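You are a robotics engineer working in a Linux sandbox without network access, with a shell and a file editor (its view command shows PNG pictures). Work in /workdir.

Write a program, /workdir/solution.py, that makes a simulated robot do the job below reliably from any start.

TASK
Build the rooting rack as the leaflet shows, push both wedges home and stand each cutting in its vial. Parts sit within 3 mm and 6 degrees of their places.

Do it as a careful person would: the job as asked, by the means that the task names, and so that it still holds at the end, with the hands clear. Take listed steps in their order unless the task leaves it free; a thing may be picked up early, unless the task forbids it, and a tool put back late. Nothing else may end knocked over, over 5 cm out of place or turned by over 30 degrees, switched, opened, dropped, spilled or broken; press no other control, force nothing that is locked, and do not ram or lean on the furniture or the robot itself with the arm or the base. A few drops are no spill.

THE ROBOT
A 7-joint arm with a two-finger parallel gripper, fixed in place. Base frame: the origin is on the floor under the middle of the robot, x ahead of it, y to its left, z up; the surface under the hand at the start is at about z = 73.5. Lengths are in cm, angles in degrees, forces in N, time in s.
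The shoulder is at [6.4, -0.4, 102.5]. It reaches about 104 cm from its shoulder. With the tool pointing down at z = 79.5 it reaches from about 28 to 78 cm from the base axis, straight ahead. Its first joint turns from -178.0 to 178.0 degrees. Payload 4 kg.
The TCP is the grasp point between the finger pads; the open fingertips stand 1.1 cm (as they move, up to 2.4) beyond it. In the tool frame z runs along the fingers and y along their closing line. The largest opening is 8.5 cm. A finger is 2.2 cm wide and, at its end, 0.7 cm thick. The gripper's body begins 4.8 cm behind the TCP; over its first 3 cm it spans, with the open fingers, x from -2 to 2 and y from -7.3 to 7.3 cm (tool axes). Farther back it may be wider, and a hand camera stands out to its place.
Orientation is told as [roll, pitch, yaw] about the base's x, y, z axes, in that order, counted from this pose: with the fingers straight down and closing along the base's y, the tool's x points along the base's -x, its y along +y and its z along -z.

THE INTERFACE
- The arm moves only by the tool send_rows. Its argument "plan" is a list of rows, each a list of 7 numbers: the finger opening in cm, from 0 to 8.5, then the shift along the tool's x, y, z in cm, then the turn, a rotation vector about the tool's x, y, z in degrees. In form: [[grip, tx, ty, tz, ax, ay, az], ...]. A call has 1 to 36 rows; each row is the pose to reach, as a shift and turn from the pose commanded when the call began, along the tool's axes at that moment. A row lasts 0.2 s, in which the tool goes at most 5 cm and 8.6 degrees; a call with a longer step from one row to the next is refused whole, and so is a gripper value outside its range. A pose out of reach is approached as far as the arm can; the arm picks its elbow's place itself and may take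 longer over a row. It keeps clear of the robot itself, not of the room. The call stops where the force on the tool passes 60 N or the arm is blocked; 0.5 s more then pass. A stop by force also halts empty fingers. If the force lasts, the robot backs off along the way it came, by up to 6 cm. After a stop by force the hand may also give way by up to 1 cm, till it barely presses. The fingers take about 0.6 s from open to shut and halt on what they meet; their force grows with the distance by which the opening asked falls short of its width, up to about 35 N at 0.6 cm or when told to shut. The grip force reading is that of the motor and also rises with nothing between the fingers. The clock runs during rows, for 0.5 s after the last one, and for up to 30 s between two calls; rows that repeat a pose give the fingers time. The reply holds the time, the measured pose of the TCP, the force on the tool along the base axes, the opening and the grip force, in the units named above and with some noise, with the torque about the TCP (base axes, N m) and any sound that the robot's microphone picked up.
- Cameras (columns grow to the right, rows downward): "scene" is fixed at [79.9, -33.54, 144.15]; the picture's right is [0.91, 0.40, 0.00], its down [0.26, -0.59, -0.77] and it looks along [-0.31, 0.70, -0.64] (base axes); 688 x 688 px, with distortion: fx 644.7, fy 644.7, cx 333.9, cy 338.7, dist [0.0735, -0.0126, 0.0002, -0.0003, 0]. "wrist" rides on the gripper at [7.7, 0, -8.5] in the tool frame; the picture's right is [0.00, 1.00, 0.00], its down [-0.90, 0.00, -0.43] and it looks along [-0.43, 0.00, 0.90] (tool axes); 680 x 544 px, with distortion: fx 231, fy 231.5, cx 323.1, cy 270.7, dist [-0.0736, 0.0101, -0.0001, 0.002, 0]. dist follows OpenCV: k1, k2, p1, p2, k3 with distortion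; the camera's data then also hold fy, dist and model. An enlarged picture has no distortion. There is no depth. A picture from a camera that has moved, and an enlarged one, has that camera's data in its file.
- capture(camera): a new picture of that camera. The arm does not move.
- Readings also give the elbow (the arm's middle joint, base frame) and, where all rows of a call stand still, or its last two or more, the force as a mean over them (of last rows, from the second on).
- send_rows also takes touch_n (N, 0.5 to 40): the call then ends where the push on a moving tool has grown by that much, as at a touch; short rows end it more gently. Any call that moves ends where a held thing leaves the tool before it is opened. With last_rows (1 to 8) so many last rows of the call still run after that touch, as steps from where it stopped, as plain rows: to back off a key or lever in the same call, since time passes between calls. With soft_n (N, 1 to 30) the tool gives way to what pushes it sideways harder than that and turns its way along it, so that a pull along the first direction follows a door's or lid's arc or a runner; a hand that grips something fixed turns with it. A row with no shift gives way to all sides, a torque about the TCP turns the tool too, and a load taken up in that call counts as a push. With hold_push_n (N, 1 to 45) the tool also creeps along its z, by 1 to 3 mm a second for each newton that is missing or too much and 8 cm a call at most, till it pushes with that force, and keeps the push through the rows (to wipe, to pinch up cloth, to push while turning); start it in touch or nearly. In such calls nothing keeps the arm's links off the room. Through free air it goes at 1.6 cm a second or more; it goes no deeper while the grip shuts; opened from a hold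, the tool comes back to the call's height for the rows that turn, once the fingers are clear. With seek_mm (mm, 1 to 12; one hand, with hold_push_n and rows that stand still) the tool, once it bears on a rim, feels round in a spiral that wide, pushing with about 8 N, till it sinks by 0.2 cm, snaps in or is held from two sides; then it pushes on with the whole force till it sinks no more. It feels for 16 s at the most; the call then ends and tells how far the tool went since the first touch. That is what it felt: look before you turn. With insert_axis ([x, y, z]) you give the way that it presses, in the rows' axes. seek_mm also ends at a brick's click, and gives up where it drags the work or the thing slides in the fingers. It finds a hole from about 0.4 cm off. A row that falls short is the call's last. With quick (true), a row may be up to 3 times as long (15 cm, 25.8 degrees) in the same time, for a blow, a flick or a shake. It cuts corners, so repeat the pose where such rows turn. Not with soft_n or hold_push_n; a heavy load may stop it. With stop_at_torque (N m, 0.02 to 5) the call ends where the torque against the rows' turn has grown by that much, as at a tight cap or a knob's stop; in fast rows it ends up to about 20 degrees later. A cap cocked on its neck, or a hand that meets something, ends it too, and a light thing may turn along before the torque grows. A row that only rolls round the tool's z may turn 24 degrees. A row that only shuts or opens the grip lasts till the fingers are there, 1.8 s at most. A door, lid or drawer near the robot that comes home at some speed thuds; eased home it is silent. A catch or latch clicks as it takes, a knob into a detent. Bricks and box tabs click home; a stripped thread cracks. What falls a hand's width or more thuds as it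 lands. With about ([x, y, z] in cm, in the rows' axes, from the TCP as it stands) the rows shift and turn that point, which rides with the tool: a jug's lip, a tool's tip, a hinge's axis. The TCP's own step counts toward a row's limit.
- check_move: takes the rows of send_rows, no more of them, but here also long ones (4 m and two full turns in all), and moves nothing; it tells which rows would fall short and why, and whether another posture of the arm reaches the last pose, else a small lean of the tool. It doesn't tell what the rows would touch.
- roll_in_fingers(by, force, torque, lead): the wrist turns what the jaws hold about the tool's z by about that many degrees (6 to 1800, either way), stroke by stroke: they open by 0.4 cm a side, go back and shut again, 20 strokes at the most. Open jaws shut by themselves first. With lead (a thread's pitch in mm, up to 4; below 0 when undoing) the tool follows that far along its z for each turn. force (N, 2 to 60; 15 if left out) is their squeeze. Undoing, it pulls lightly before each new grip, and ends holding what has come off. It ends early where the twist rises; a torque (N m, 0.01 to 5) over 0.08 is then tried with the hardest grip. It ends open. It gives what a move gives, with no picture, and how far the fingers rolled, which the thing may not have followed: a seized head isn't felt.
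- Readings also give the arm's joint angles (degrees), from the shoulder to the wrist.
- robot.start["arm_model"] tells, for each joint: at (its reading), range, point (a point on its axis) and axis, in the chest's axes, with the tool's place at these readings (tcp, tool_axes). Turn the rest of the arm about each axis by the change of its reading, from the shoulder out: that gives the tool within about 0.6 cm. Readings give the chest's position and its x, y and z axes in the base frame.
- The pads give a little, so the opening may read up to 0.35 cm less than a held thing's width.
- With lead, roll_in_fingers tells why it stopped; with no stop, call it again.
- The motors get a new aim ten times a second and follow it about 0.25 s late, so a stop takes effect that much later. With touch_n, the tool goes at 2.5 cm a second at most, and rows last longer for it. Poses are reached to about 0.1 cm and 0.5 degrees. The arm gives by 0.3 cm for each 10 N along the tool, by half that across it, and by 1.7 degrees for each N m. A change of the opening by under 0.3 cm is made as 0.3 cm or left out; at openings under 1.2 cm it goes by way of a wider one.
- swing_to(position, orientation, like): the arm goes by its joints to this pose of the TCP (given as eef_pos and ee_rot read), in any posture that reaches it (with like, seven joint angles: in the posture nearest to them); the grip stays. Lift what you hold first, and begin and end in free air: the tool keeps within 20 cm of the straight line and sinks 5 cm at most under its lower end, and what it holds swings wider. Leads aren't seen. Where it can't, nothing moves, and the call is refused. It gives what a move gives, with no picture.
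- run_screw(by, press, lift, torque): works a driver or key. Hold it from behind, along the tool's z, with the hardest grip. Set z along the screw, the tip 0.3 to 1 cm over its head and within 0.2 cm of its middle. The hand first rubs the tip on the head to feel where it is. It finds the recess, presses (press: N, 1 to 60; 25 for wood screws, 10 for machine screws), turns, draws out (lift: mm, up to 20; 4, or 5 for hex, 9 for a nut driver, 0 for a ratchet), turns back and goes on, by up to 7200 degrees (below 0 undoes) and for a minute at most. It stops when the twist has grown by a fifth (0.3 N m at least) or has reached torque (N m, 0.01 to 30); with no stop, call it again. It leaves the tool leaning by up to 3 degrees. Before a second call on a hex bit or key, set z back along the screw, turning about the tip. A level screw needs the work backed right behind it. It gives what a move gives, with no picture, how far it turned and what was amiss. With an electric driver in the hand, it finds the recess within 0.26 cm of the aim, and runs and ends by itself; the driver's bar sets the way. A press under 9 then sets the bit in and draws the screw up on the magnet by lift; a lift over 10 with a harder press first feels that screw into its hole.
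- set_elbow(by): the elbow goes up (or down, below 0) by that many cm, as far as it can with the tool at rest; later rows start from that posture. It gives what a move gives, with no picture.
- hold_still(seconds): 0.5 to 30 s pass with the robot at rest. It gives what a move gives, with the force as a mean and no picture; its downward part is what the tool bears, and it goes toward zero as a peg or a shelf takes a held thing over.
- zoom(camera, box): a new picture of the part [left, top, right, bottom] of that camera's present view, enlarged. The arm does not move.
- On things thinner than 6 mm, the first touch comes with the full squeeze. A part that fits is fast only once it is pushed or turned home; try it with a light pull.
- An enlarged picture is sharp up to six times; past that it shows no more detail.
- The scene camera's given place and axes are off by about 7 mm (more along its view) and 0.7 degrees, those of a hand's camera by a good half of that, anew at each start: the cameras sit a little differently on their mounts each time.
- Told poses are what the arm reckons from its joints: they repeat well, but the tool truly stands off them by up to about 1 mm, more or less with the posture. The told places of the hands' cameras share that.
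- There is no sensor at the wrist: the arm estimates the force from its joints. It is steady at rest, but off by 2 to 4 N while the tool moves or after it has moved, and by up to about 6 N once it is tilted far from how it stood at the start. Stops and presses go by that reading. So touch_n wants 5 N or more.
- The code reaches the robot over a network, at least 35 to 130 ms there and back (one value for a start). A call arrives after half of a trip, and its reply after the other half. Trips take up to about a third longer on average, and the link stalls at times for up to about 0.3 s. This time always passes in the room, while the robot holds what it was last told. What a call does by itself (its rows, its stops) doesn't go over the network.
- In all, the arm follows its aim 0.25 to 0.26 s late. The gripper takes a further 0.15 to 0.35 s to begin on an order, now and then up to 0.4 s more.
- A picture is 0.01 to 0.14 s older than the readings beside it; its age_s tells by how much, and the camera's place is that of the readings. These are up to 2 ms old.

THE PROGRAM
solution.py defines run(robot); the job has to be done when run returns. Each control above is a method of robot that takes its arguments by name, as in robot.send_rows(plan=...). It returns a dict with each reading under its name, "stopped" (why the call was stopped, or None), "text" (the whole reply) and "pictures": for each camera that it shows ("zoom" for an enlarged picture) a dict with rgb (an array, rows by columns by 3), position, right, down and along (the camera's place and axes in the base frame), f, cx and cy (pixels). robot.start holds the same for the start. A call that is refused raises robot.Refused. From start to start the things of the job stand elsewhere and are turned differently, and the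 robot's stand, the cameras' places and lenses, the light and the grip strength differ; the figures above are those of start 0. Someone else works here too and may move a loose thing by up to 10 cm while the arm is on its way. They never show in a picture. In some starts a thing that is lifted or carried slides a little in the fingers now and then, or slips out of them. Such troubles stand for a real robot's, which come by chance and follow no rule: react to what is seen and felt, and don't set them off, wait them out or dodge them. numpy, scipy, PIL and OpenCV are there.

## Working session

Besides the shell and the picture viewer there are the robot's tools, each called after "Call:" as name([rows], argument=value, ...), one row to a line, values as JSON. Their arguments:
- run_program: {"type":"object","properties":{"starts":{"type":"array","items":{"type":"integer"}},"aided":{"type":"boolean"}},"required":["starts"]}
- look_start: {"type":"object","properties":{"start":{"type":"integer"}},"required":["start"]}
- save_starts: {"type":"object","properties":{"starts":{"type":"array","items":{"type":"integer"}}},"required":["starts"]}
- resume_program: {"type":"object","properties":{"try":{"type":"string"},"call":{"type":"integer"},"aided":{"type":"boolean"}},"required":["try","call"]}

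Start 0 reads:
t: 0.0
eef_pos: [34.36, 30.49, 108.84]
ee_rot: [0.0, 0.0, 0.0]
force: [0.0, 0.0, 0.0]
torque: [0.0, 0.0, 0.0]
grip_width: 8.52
grasp_force: 0.1
joint angles: [44.6, 14.4, -3.1, 81.9, 0.7, 83.7, 132.4]
elbow: [13.81, 6.99, 143.21]
chest position: [0.01, -0.01, 102.48]
chest axes: [[1.0, 0.0, 0.0], [0.0, 1.0, 0.0], [0.0, 0.0, 1.0]]
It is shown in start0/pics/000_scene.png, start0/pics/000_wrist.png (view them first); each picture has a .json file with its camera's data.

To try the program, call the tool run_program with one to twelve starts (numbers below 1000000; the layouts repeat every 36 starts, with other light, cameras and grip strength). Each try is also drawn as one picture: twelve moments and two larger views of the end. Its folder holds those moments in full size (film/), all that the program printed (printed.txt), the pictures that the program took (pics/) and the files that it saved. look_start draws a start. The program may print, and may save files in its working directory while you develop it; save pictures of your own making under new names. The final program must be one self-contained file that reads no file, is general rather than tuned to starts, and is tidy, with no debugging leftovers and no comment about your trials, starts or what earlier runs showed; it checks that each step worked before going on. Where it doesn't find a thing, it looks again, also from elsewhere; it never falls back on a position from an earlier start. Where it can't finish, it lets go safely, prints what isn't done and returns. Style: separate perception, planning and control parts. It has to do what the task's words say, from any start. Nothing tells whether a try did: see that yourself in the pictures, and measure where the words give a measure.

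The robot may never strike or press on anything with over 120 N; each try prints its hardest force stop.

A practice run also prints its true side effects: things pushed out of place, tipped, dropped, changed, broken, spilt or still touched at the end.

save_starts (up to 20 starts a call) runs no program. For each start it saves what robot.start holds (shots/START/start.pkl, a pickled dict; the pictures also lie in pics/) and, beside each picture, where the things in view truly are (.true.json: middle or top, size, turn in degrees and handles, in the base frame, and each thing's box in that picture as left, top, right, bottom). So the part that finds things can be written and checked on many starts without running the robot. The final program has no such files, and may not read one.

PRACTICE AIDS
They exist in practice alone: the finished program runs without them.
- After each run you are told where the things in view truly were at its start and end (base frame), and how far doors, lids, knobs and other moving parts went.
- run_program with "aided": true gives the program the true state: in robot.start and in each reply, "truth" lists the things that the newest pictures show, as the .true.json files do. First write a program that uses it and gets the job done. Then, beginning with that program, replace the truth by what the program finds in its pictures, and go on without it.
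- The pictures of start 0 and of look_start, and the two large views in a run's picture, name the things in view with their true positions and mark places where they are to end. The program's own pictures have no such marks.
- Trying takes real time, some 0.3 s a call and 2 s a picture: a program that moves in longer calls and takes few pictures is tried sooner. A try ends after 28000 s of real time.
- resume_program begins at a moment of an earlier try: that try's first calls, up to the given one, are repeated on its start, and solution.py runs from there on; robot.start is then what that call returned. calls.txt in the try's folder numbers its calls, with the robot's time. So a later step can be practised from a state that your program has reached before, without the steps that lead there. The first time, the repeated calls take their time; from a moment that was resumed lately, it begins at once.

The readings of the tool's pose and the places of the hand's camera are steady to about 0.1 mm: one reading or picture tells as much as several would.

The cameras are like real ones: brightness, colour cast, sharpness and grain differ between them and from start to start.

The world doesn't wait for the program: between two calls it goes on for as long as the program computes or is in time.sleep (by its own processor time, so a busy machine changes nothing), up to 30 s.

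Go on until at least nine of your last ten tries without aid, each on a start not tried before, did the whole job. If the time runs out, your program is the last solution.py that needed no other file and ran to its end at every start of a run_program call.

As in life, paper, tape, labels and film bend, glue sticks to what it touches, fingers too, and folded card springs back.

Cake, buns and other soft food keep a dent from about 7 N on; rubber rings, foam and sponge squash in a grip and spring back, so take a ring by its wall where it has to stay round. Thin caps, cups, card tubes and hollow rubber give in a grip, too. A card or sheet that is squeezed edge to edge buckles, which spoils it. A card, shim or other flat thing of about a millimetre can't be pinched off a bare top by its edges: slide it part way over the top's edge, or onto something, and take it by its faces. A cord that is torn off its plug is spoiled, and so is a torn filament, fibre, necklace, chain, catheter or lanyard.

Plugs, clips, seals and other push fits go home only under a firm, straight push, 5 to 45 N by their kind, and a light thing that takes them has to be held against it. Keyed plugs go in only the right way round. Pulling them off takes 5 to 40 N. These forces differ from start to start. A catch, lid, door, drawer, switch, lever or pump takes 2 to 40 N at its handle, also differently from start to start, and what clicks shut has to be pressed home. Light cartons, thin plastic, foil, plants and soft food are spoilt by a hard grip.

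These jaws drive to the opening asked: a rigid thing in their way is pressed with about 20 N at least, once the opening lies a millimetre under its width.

```bash
cd /workdir; ls -laR . | head -50; cat start0/pics/*.json; nproc; free -g; python3 -c "import cv2, scipy, numpy, sys; print(cv2.__version__, scipy.__version__, numpy.__version__, sys.version)"
```

```text
.:
total 16
drwxr-xr-x  4 agent agent 4096 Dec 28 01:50 .
drwxr-xr-x 22 root  root  4096 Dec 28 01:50 ..
drwxr-xr-x  2 agent agent 4096 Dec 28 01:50 pics
drwxr-xr-x  3 agent agent 4096 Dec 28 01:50 start0

./pics:
total 8
drwxr-xr-x 2 agent agent 4096 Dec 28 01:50 .
drwxr-xr-x 4 agent agent 4096 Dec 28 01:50 ..

./start0:
total 12
drwxr-xr-x 3 agent agent 4096 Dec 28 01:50 .
drwxr-xr-x 4 agent agent 4096 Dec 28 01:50 ..
drwxr-xr-x 2 agent agent 4096 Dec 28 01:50 pics

./start0/pics:
total 1196
drwxr-xr-x 2 agent agent   4096 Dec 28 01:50 .
drwxr-xr-x 3 agent agent   4096 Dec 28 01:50 ..
-rw-r--r-- 1 agent agent    271 Jan  1  1970 000_scene.json
-rw-r--r-- 1 agent agent 672061 Jan  1  1970 000_scene.png
-rw-r--r-- 1 agent agent    271 Jan  1  1970 000_wrist.json
-rw-r--r-- 1 agent agent 529630 Jan  1  1970 000_wrist.png
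{"position": [79.9, -33.54, 144.15], "right": [0.9148, 0.404, 0.0], "down": [0.259, -0.5864, -0.7675], "along": [-0.3101, 0.702, -0.6411], "f": 644.7, "cx": 333.9, "cy": 338.7, "fy": 644.7, "dist": [0.0735, -0.0126, 0.0002, -0.0003, 0], "model": "radial", "age_s": 0.064}{"position": [26.68, 30.49, 117.27], "right": [0.0007, 1.0, -0.0004], "down": [0.903, -0.0004, 0.4298], "along": [0.4298, -0.0007, -0.903], "f": 231.0, "cx": 323.1, "cy": 270.7, "fy": 231.5, "dist": [-0.0736, 0.0101, -0.0001, 0.002, 0], "model": "radial", "age_s": 0.051}2
               total        used        free      shared  buff/cache   available
Mem:               3           0           3           0           0           3
Swap:              0           0           0
4.12.0 1.16.1 2.3.5 3.13.15 (main, Aug  5 2026, 12:25:43) [GCC 15.3.0]
```

View /workdir/start0/pics/000_scene.png

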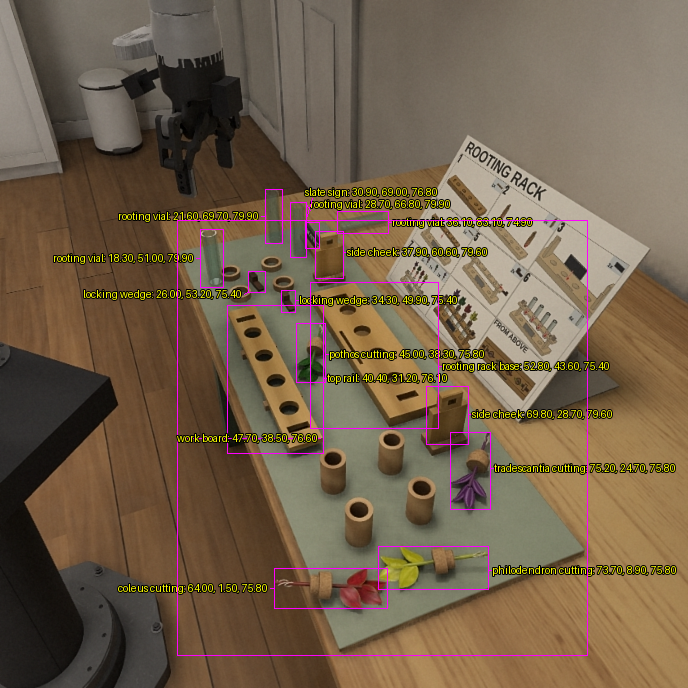

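View /workdir/start0/pics/000_wrist.png

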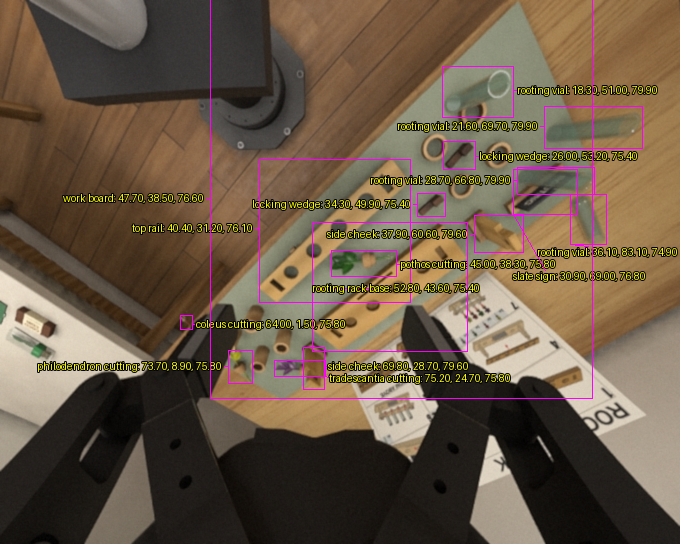

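Call:
save_starts(starts=[0,1,2,3,4,5,6,7,8,9,10,11,12,13,14,15,16,17,18,19])

```text
shots/0: start.pkl, pics/000_scene.true.json, pics/000_wrist.true.json
shots/1: start.pkl, pics/000_scene.true.json, pics/000_wrist.true.json
shots/2: start.pkl, pics/000_scene.true.json, pics/000_wrist.true.json
shots/3: start.pkl, pics/000_scene.true.json, pics/000_wrist.true.json
shots/4: start.pkl, pics/000_scene.true.json, pics/000_wrist.true.json
shots/5: start.pkl, pics/000_scene.true.json, pics/000_wrist.true.json
shots/6: start.pkl, pics/000_scene.true.json, pics/000_wrist.true.json
shots/7: start.pkl, pics/000_scene.true.json, pics/000_wrist.true.json
shots/8: start.pkl, pics/000_scene.true.json, pics/000_wrist.true.json
shots/9: start.pkl, pics/000_scene.true.json, pics/000_wrist.true.json
shots/10: start.pkl, pics/000_scene.true.json, pics/000_wrist.true.json
shots/11: start.pkl, pics/000_scene.true.json, pics/000_wrist.true.json
shots/12: start.pkl, pics/000_scene.true.json, pics/000_wrist.true.json
shots/13: start.pkl, pics/000_scene.true.json, pics/000_wrist.true.json
shots/14: start.pkl, pics/000_scene.true.json, pics/000_wrist.true.json
shots/15: start.pkl, pics/000_scene.true.json, pics/000_wrist.true.json
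shots/16: start.pkl, pics/000_scene.true.json, pics/000_wrist.true.json
shots/17: start.pkl, pics/000_scene.true.json, pics/000_wrist.true.json
shots/18: start.pkl, pics/000_scene.true.json, pics/000_wrist.true.json
shots/19: start.pkl, pics/000_scene.true.json, pics/000_wrist.true.json
```

```bash
cd /workdir; cat > solution.py <<'EOF'
import numpy as np
def run(robot):
    print({k:(v if k!='pictures' else list(v)) for k,v in robot.start.items()})
    print(dir(robot))
    for box in ([380,120,660,430],[430,130,560,260],[520,180,650,310],[385,200,515,330],[470,250,600,380],[440,300,570,430],[180,170,400,330],[200,270,450,460],[270,380,520,630],[280,200,380,300],[400,370,510,480],[210,240,310,340]):
        r=robot.zoom(camera='scene',box=box)
        print(r['text'])
        print({k:(v if k!='rgb' else v.shape) for k,v in r['pictures']['zoom'].items()})
EOF
```

```text
(no output)
```

Call:
run_program(starts=[0], aided=true)

```text
start 0: the program ran to its end; ended at 1 s after 12 calls; force stops 0; side effects: none; picture: runs/002_start0/film.png
truly, at the start (base frame, cm): side cheek middle [37.9, 60.6, 79.6], turned -45.0 degrees; locking wedge middle [26.0, 53.2, 75.4], turned -36.0 degrees; side cheek middle [69.8, 28.7, 79.6], turned -45.0 degrees; locking wedge middle [34.3, 49.9, 75.4], turned -43.0 degrees; top rail middle [40.4, 31.2, 76.1], turned -45.0 degrees; rooting vial middle [28.7, 66.8, 79.9], turned -136.0 degrees; tradescantia cutting middle [75.2, 24.7, 75.8], turned -2.0 degrees; rooting vial middle [36.1, 83.1, 74.9], turned 136.0 degrees; pothos cutting middle [45.0, 38.3, 75.8], turned 13.0 degrees; rooting vial middle [21.6, 69.7, 79.9], turned -154.0 degrees; coleus cutting middle [64.0, 1.5, 75.8], turned 114.0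 degrees; rooting vial middle [18.3, 51.0, 79.9], turned -27.0 degrees; philodendron cutting middle [73.7, 8.9, 75.8], turned -62.0 degrees; slate sign middle [30.9, 69.0, 76.8], turned -45.0 degrees; work board middle [47.7, 38.5, 76.6], turned -45.0 degrees; rooting rack base middle [52.8, 43.6, 75.4], turned -45.0 degrees
truly, at the end (base frame, cm): side cheek middle [37.9, 60.6, 79.6], turned -45.0 degrees; locking wedge middle [26.0, 53.2, 75.4], turned -36.0 degrees; side cheek middle [69.8, 28.7, 79.6], turned -45.0 degrees; locking wedge middle [34.3, 49.9, 75.4], turned -43.0 degrees; top rail middle [40.4, 31.2, 76.1], turned -45.0 degrees; rooting vial middle [28.7, 66.8, 79.9], turned -136.0 degrees; tradescantia cutting middle [75.2, 24.7, 75.8], turned -2.0 degrees; rooting vial middle [36.1, 83.1, 74.9], turned 136.0 degrees; pothos cutting middle [45.0, 38.3, 75.8], turned 13.0 degrees; rooting vial middle [21.6, 69.7, 79.9], turned -154.0 degrees; coleus cutting middle [64.0, 1.5, 75.8], turned 114.0 degrees; rooting vial middle [18.3, 51.0, 79.9], turned -27.0 degrees; philodendron cutting middle [73.7, 8.9, 75.8], turned -62.0 degrees; slate sign middle [30.9, 69.0, 76.8], turned -45.0 degrees; work board middle [47.7, 38.5, 76.6], turned -45.0 degrees; rooting rack base middle [52.8, 43.6, 75.4], turned -45.0 degrees
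.702 , -0.6411]), 'f': 3424.7, 'cx': -269.6, 'cy': 734.1, 'age_s': 0.095, 'rgb': (688, 688, 3)}
5.32 times; it has an f, cx and cy of its own
{'position': array([ 79.9 , -33.54, 144.15]), 'right': array([0.9148, 0.404 , 0.    ]), 'down': array([ 0.259 , -0.5864, -0.7675]), 'along': array([-0.3101,  0.702 , -0.6411]), 'f': 3426.9, 'cx': -715.3, 'cy': 469.2, 'age_s': 0.079, 'rgb': (688, 688, 3)}
5.31 times; it has an f, cx and cy of its own
{'position': array([ 79.9 , -33.54, 144.15]), 'right': array([0.9148, 0.404 , 0.    ]), 'down': array([ 0.259 , -0.5864, -0.7675]), 'along': array([-0.3101,  0.702 , -0.6411]), 'f': 3422.6, 'cx': -557.7, 'cy': 204.7, 'age_s': 0.062, 'rgb': (688, 688, 3)}
3.14 times; it has an f, cx and cy of its own
{'position': array([ 79.9 , -33.54, 144.15]), 'right': array([0.9148, 0.404 , 0.    ]), 'down': array([ 0.259 , -0.5864, -0.7675]), 'along': array([-0.3101,  0.702 , -0.6411]), 'f': 2023.1, 'cx': 480.6, 'cy': 620.9, 'age_s': 0.046, 'rgb': (688, 688, 3)}
2.76 times; it has an f, cx and cy of its own
{'position': array([ 79.9 , -33.54, 144.15]), 'right': array([0.9148, 0.404 , 0.    ]), 'down': array([ 0.259 , -0.5864, -0.7675]), 'along': array([-0.3101,  0.702 , -0.6411]), 'f': 1779.3, 'cx': 368.3, 'cy': 271.7, 'age_s': 0.039, 'rgb': (688, 688, 3)}
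2.77 times; it has an f, cx and cy of its own
{'position': array([ 79.9 , -33.54, 144.15]), 'right': array([0.9148, 0.404 , 0.    ]), 'down': array([ 0.259 , -0.5864, -0.7675]), 'along': array([-0.3101,  0.702 , -0.6411]), 'f': 1782.7, 'cx': 176.3, 'cy': -109.6, 'age_s': 0.099, 'rgb': (688, 688, 3)}
6.88 times; it has an f, cx and cy of its own
{'position': array([ 79.9 , -33.54, 144.15]), 'right': array([0.9148, 0.404 , 0.    ]), 'down': array([ 0.259 , -0.5864, -0.7675]), 'along': array([-0.3101,  0.702 , -0.6411]), 'f': 4437.5, 'cx': 370.8, 'cy': 952.6, 'age_s': 0.093, 'rgb': (688, 688, 3)}
6.28 times; it has an f, cx and cy of its own
{'position': array([ 79.9 , -33.54, 144.15]), 'right': array([0.9148, 0.404 , 0.    ]), 'down': array([ 0.259 , -0.5864, -0.7675]), 'along': array([-0.3101,  0.702 , -0.6411]), 'f': 4046.2, 'cx': -412.3, 'cy': -195.2, 'age_s': 0.087, 'rgb': (688, 688, 3)}
6.89 times; it has an f, cx and cy of its own
{'position': array([ 79.9 , -33.54, 144.15]), 'right': array([0.9148, 0.404 , 0.    ]), 'down': array([ 0.259 , -0.5864, -0.7675]), 'along': array([-0.3101,  0.702 , -0.6411]), 'f': 4444.7, 'cx': 852.0, 'cy': 679.0, 'age_s': 0.08, 'rgb': (688, 688, 3)}
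```

```bash
cd /workdir; ls -R runs | head -60; head -c 7000 runs/002_start0/printed.txt; echo; cat shots/0/pics/000_scene.true.json
```

```text
runs:
002_start0

runs/002_start0:
calls.txt
film
film.png
pics
printed.txt
solution.py

runs/002_start0/film:
00_0s.png
01_0s.png
02_0s.png
03_0s.png
04_0s.png
05_0s.png
06_1s.png
07_1s.png
08_1s.png
09_1s.png
10_1s.png
11_1s.png

runs/002_start0/pics:
000_scene.json
000_scene.png
000_wrist.json
000_wrist.png
001_zoom.json
001_zoom.png
002_zoom.json
002_zoom.png
003_zoom.json
003_zoom.png
004_zoom.json
004_zoom.png
005_zoom.json
005_zoom.png
006_zoom.json
006_zoom.png
007_zoom.json
007_zoom.png
008_zoom.json
008_zoom.png
009_zoom.json
009_zoom.png
010_zoom.json
010_zoom.png
011_zoom.json
011_zoom.png
012_zoom.json
012_zoom.png
{'stopped': None, 'text': 't: 0.0\neef_pos: [34.36, 30.49, 108.84]\nee_rot: [0.0, 0.0, 0.0]\nforce: [0.0, 0.0, 0.0]\ntorque: [0.0, 0.0, 0.0]\ngrip_width: 8.52\ngrasp_force: 0.1\njoint angles: [44.6, 14.4, -3.1, 81.9, 0.7, 83.7, 132.4]\nelbow: [13.81, 6.99, 143.21]\nchest position: [0.01, -0.01, 102.48]\nchest axes: [[1.0, 0.0, 0.0], [0.0, 1.0, 0.0], [0.0, 0.0, 1.0]]', 't': 0.0, 'eef_pos': [34.36, 30.49, 108.84], 'ee_rot': [0.0, 0.0, 0.0], 'force': [0.0, 0.0, 0.0], 'torque': [0.0, 0.0, 0.0], 'grip_width': 8.52, 'grasp_force': 0.1, 'joint angles': [44.6, 14.4, -3.1, 81.9, 0.7, 83.7, 132.4], 'elbow': [13.81, 6.99, 143.21], 'chest position': [0.01, -0.01, 102.48], 'chest axes': [[1.0, 0.0, 0.0], [0.0, 1.0, 0.0], [0.0, 0.0, 1.0]], 'truth': [{'name': 'side cheek', 'centre': [37.9, 60.6, 79.6], 'size': [1.2, 5.4, 9.9], 'yaw': -45.0, 'tilt': 0, 'foot_top_z': [74.6, 84.5]}, {'name': 'locking wedge', 'centre': [26.0, 53.2, 75.4], 'size': [4.4, 1.2, 2.0], 'yaw': -36.0, 'tilt': 0, 'foot_top_z': [74.4, 76.4]}, {'name':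 'side cheek', 'centre': [69.8, 28.7, 79.6], 'size': [1.2, 5.4, 9.9], 'yaw': -45.0, 'tilt': 0, 'foot_top_z': [74.6, 84.5]}, {'name': 'locking wedge', 'centre': [34.3, 49.9, 75.4], 'size': [4.4, 1.2, 2.0], 'yaw': -43.0, 'tilt': 0, 'foot_top_z': [74.4, 76.4]}, {'name': 'top rail', 'centre': [40.4, 31.2, 76.1], 'size': [34.0, 5.0, 1.0], 'yaw': -45.0, 'tilt': 0, 'foot_top_z': [75.6, 76.6]}, {'name': 'rooting vial', 'centre': [28.7, 66.8, 79.9], 'size': [2.8, 2.8, 11.0], 'yaw': -136.0, 'tilt': 0, 'foot_top_z': [74.4, 85.4]}, {'name': 'tradescantia cutting', 'centre': [75.2, 24.7, 75.8], 'size': [5.3, 2.9, 13.2], 'yaw': -2.0, 'tilt': 93, 'foot_top_z': [73.6, 78.0]}, {'name': 'rooting vial', 'centre': [36.1, 83.1, 74.9], 'size': [2.8, 2.8, 11.0], 'yaw': 136.0, 'tilt': 90, 'foot_top_z': [72.9, 76.9]}, {'name': 'pothos cutting', 'centre': [45.0, 38.3, 75.8], 'size': [5.0, 2.9, 13.0], 'yaw': 13.0, 'tilt': 98, 'foot_top_z': [73.5, 78.2]}, {'name': 'rooting vial', 'centre': [21.6, 69.7, 79.9], 'size': [2.8, 2.8, 11.0], 'yaw': -154.0, 'tilt': 0, 'foot_top_z': [74.4, 85.4]}, {'name': 'coleus cutting', 'centre': [64.0, 1.5, 75.8], 'size': [5.0, 2.9, 13.0], 'yaw': 114.0, 'tilt': 98, 'foot_top_z': [73.3, 78.3]}, {'name': 'rooting vial', 'centre': [18.3, 51.0, 79.9], 'size': [2.8, 2.8, 11.0], 'yaw': -27.0, 'tilt': 0, 'foot_top_z': [74.4, 85.4]}, {'name': 'philodendron cutting', 'centre': [73.7, 8.9, 75.8], 'size': [5.3, 2.9, 13.2], 'yaw': -62.0, 'tilt': 98, 'foot_top_z': [73.4, 78.2]}, {'name': 'slate sign', 'centre': [30.9, 69.0, 76.8], 'size': [9.0, 0.5, 4.0], 'yaw': -45.0, 'tilt': 0, 'foot_top_z': [74.8, 78.8]}, {'name': 'work board', 'centre': [47.7, 38.5, 76.6], 'size': [88.0, 32.5, 6.3], 'yaw': -45.0, 'tilt': 0, 'foot_top_z': [73.5, 79.8]}, {'name': 'rooting rack base', 'centre': [52.8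, 43.6, 75.4], 'size': [34.0, 9.0, 2.0], 'yaw': -45.0, 'tilt': 0, 'foot_top_z': [74.4, 76.4]}], 'pictures': ['scene', 'wrist'], 'arm_model': {'at': [44.57, 14.43, -3.08, 81.9, 0.73, 83.71, 132.36], 'range': [[-175.0, 175.0], [-126.0, 126.0], [-175.0, 175.0], [2.0, 145.0], [-175.0, 175.0], [-117.0, 117.0], [-175.0, 175.0]], 'point': [[6.0, 0.0, -12.84], [6.38, -0.38, 0.0], [10.56, 2.84, 20.37], [13.83, 6.95, 40.76], [27.31, 22.69, 38.47], [34.39, 30.48, 37.31], [34.37, 30.5, 20.56]], 'axis': [[0.0, 0.0, 1.0], [-0.7018, 0.7124, 0.0], [-0.1776, -0.1749, -0.9684], [-0.7379, 0.6748, 0.0134], [-0.6697, -0.7344, 0.11], [-0.7389, 0.6739, 0.0007], [0.0009, -0.0002, 1.0]], 'slides': [False, False, False, False, False, False, False], 'tcp': [34.36, 30.5, 6.36], 'tool_axes': [[-1.0, 0.0001, 0.0009], [0.0001, 1.0, 0.0002], [-0.0009, 0.0002, -1.0]]}}
['Refused', '__class__', '__delattr__', '__dict__', '__dir__', '__doc__', '__eq__', '__firstlineno__', '__format__', '__ge__', '__getattr__', '__getattribute__', '__getstate__', '__gt__', '__hash__', '__init__', '__init_subclass__', '__le__', '__lt__', '__module__', '__ne__', '__new__', '__reduce__', '__reduce_ex__', '__repr__', '__setattr__', '__sizeof__', '__static_attributes__', '__str__', '__subclasshook__', '__weakref__', '_answer', '_n', 'start']
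2.23 times; it has an f, cx and cy of its own
{'position': array([ 79.9 , -33.54, 144.15]), 'right': array([0.9148, 0.404 , 0.    ]), 'down': array([ 0.259 , -0.5864, -0.7675]), 'along': array([-0.3101,  0.702 , -0.6411]), 'f': 1440.1, 'cx': -65.2, 'cy': 484.4, 'age_s': 0.048, 'rgb': (688, 688, 3)}
5.34 times; it has an f, cx and cy of its own
{'position': array([ 79.9 , -33.54, 144.15]), 'right': array([0.9148, 0.404 , 0.    ]), 'down': array([ 0.259 , -0.5864, -0.7675]), 'along': array([-0.3101,  0.702 , -0.6411]), 'f': 3439.7, 'cx': -507.8, 'cy': 1103.9, 'age_s': 0.041, 'rgb': (688, 688, 3)}
5.34 times; it has an f, cx and cy of its own
{'position': array([ 79.9 , -33.54, 144.15]), 'right': array([0.9148, 0.404 , 0.    ]), 'down': array([ 0.259 , -0.5864, -0.7675]), 'along': array([-0.3101,  0.702 , -0.6411]), 'f': 3441.8, 'cx': -978.4, 'cy': 838.8, 'age_s': 0.101, 'rgb': (688, 688, 3)}
5.31 times; it has an f, cx and cy of its own
{'position': array([ 79.9 , -33.54, 144.15]), 'right': array([0.9148, 0.404 , 0.    ]), 'down': array([ 0.259 , -0.5864, -0.7675]), 'along': array([-0.3101,  0.702 , -0.6411]), 'f': 3424.7, 'cx': -269.6, 'cy': 734.1, 'age_s': 0.095, 'rgb': (688, 688, 3)}
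5.32 times; it has an f, cx and cy of its own
{'position': array([ 79.9 , -33.54, 144.15]), 'right': array([0.9148, 0.404 , 0.    ]), 'down': array([ 0.259 , -0.5864, -0.7675]), 'along': array([-0.3101,  0.702 , -0.6411]), 'f': 3426.9, 'cx': -715.3, 'cy': 469.2, 'age_s': 0.079, 'rgb': (688, 688, 3)}
5.31 times; it has an f, cx and cy of its own
{'position': array([ 79.9 , -33.54, 144.15]), 'right': array([0.9148, 0.404 , 0.    ]), 'down': array([ 0.259 , -0.5864, -0.7675]), 'along': array([-0.3101,  0.702 , -0.6411]), 'f': 3422.6, 'cx': -557.7, 'cy': 204.7, 'age_s': 0.062, 'rgb': (688, 688, 3)}
3.14 times; it has an f, cx and cy of its own
{'position': array([ 79.9 , -33.54, 144.15]), 'right': array([0.9148, 0.404 , 0.    ]), 'down': array([ 0.259 , -0.5864, -0.7675]), 'along': array([-0.3101,  0.702 , -0.6411]), 'f': 2023.1, 'cx': 480.6, 'cy': 620.9, 'age_s': 0.046, 'rgb': (688, 688, 3)}
2.76 times; it has an f, cx and cy of its own
{'position': array([ 79.9 , -33.54, 144.15]), 'right': array([0.9148, 0.404 , 0.    ]), 'down': array([ 0.259 , -0.5864, -0.7675]), 'along': array([-0.3101,  0.702 , -0.6411]), 'f': 1779.3, 'cx': 368.3, 'cy': 271.7, 'age_s': 0.039, 'rgb': (688, 688, 3)}
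2.77 times; it has an f, cx and cy of its own
{'position': array([ 79.9 , -33.54, 144.15]), 'right': array([0.9148, 0.404 , 0.    ]), 'down': array([ 0.259 , -0.5864, -0.7675]), 'along': array([-0.3101,  0.702 , -0.6411]), 'f': 1782.7, 'cx': 176.3, 'cy': -109.6, 'age_s': 0.099, 'rgb': (688, 688, 3)}
6.88 times; it has an f, cx and cy of its own
{'position': array([ 79.9 , -33.54, 144.15]), 'right': array([0.9148, 0.404 , 0.    ]), 'down': array([ 0.259 , -0.5
{"time_s": 0.0, "things": [{"name": "side cheek", "centre": [37.9, 60.6, 79.6], "size": [1.2, 5.4, 9.9], "yaw": -45.0, "tilt": 0, "foot_top_z": [74.6, 84.5], "box": [315, 231, 343, 278]}, {"name": "locking wedge", "centre": [26.0, 53.2, 75.4], "size": [4.4, 1.2, 2.0], "yaw": -36.0, "tilt": 0, "foot_top_z": [74.4, 76.4], "box": [248, 271, 265, 292]}, {"name": "side cheek", "centre": [69.8, 28.7, 79.6], "size": [1.2, 5.4, 9.9], "yaw": -45.0, "tilt": 0, "foot_top_z": [74.6, 84.5], "box": [426, 386, 468, 444]}, {"name": "locking wedge", "centre": [34.3, 49.9, 75.4], "size": [4.4, 1.2, 2.0], "yaw": -43.0, "tilt": 0, "foot_top_z": [74.4, 76.4], "box": [281, 290, 295, 312]}, {"name": "top rail", "centre": [40.4, 31.2, 76.1], "size": [34.0, 5.0, 1.0], "yaw": -45.0, "tilt": 0, "foot_top_z": [75.6, 76.6], "box": [227, 305, 323, 453]}, {"name": "rooting vial", "centre": [28.7, 66.8, 79.9], "size": [2.8, 2.8, 11.0], "yaw": -136.0, "tilt": 0, "foot_top_z": [74.4, 85.4], "box": [290, 202, 306, 257]}, {"name": "tradescantia cutting", "centre": [75.2, 24.7, 75.8], "size": [5.3, 2.9, 13.2], "yaw": -2.0, "tilt": 93, "foot_top_z": [73.6, 78.0], "box": [450, 432, 490, 509]}, {"name": "rooting vial", "centre": [36.1, 83.1, 74.9], "size": [2.8, 2.8, 11.0], "yaw": 136.0, "tilt": 90, "foot_top_z": [72.9, 76.9], "box": [337, 211, 388, 233]},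 {"name": "pothos cutting", "centre": [45.0, 38.3, 75.8], "size": [5.0, 2.9, 13.0], "yaw": 13.0, "tilt": 98, "foot_top_z": [73.5, 78.2], "box": [296, 323, 325, 382]}, {"name": "rooting vial", "centre": [21.6, 69.7, 79.9], "size": [2.8, 2.8, 11.0], "yaw": -154.0, "tilt": 0, "foot_top_z": [74.4, 85.4], "box": [265, 189, 282, 243]}, {"name": "coleus cutting", "centre": [64.0, 1.5, 75.8], "size": [5.0, 2.9, 13.0], "yaw": 114.0, "tilt": 98, "foot_top_z": [73.3, 78.3], "box": [274, 568, 387, 608]}, {"name": "rooting vial", "centre": [18.3, 51.0, 79.9], "size": [2.8, 2.8, 11.0], "yaw": -27.0, "tilt": 0, "foot_top_z": [74.4, 85.4], "box": [200, 229, 223, 287]}, {"name": "philodendron cutting", "centre": [73.7, 8.9, 75.8], "size": [5.3, 2.9, 13.2], "yaw": -62.0, "tilt": 98, "foot_top_z": [73.4, 78.2], "box": [378, 546, 488, 589]}, {"name": "slate sign", "centre": [30.9, 69.0, 76.8], "size": [9.0, 0.5, 4.0], "yaw": -45.0, "tilt": 0, "foot_top_z": [74.8, 78.8], "box": [305, 222, 319, 248]}, {"name": "work board", "centre": [47.7, 38.5, 76.6], "size": [88.0, 32.5, 6.3], "yaw": -45.0, "tilt": 0, "foot_top_z": [73.5, 79.8], "box": [177, 220, 587, 655]}, {"name": "rooting rack base", "centre": [52.8, 43.6, 75.4], "size": [34.0, 9.0, 2.0], "yaw": -45.0, "tilt": 0, "foot_top_z": [74.4, 76.4], "box": [310, 282, 438, 428]}]}
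```

View /workdir/runs/002_start0/pics/001_zoom.png

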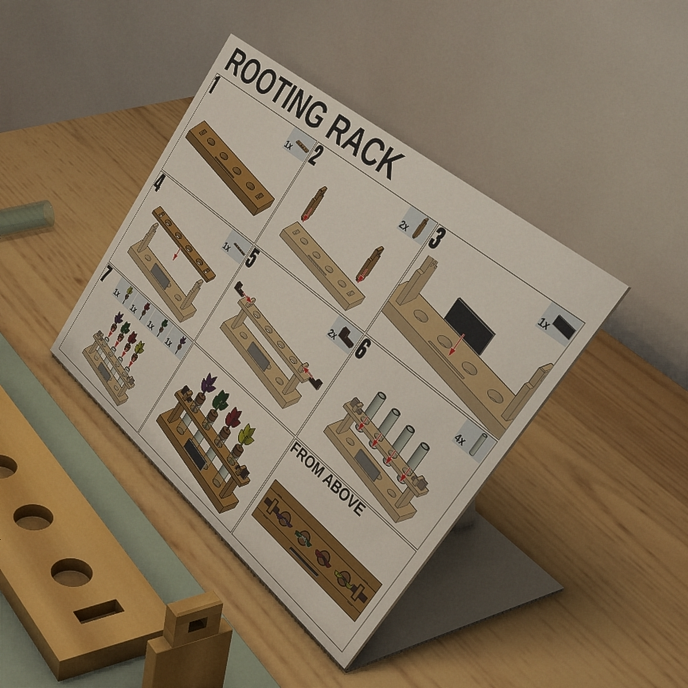

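View /workdir/runs/002_start0/pics/007_zoom.png

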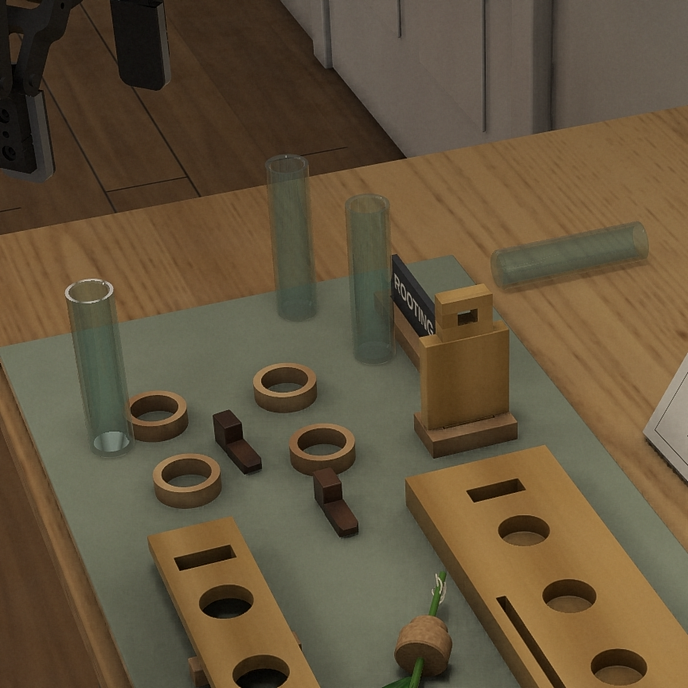

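View /workdir/runs/002_start0/pics/008_zoom.png

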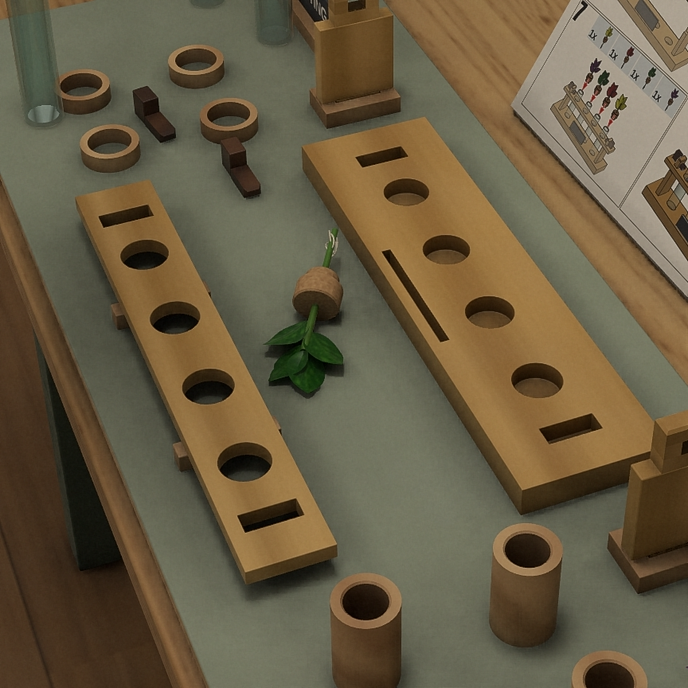

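View /workdir/runs/002_start0/pics/009_zoom.png

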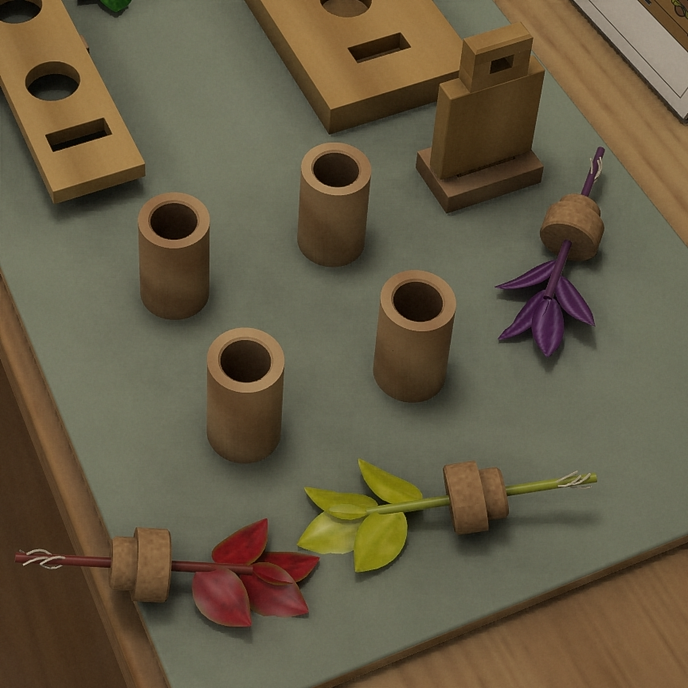

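Call:
save_starts(starts=[20,21,22,23,24,25])

```text
shots/20: start.pkl, pics/000_scene.true.json, pics/000_wrist.true.json
shots/21: start.pkl, pics/000_scene.true.json, pics/000_wrist.true.json
shots/22: start.pkl, pics/000_scene.true.json, pics/000_wrist.true.json
shots/23: start.pkl, pics/000_scene.true.json, pics/000_wrist.true.json
shots/24: start.pkl, pics/000_scene.true.json, pics/000_wrist.true.json
shots/25: start.pkl, pics/000_scene.true.json, pics/000_wrist.true.json
```

```bash
cd /workdir; mkdir -p dev view; cat > dev/mont.py <<'EOF'
import sys, cv2, numpy as np
def mont(files, cols, out, scale=1.0, labels=None):
    ims=[cv2.imread(f) if isinstance(f,str) else f for f in files]
    ims=[cv2.resize(i,None,fx=scale,fy=scale,interpolation=cv2.INTER_AREA if scale<1 else cv2.INTER_CUBIC) for i in ims]
    h=max(i.shape[0] for i in ims); w=max(i.shape[1] for i in ims)
    rows=(len(ims)+cols-1)//cols
    M=np.zeros((rows*h,cols*w,3),np.uint8)
    for k,i in enumerate(ims):
        if i.ndim==2: i=cv2.cvtColor(i,cv2.COLOR_GRAY2BGR)
        i=i.copy()
        if labels: cv2.putText(i,str(labels[k]),(5,18),0,0.6,(0,255,255),2)
        M[k//cols*h:k//cols*h+i.shape[0],k%cols*w:k%cols*w+i.shape[1]]=i
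    cv2.imwrite(out,M)
if __name__=='__main__':
    mont(sys.argv[4:],int(sys.argv[2]),sys.argv[1],float(sys.argv[3]))
EOF
python3 - <<'EOF'
import sys; sys.path.insert(0,'dev')
from mont import *
import pickle
for a in (1,7,13):
    ims=[pickle.load(open(f'shots/{s}/start.pkl','rb'))['pictures']['scene']['rgb'][...,::-1] for s in range(a,a+6)]
    mont(ims,3,f'view/sc{a}.png',0.8,list(range(a,a+6)))
EOF
```

```text
(no output)
```

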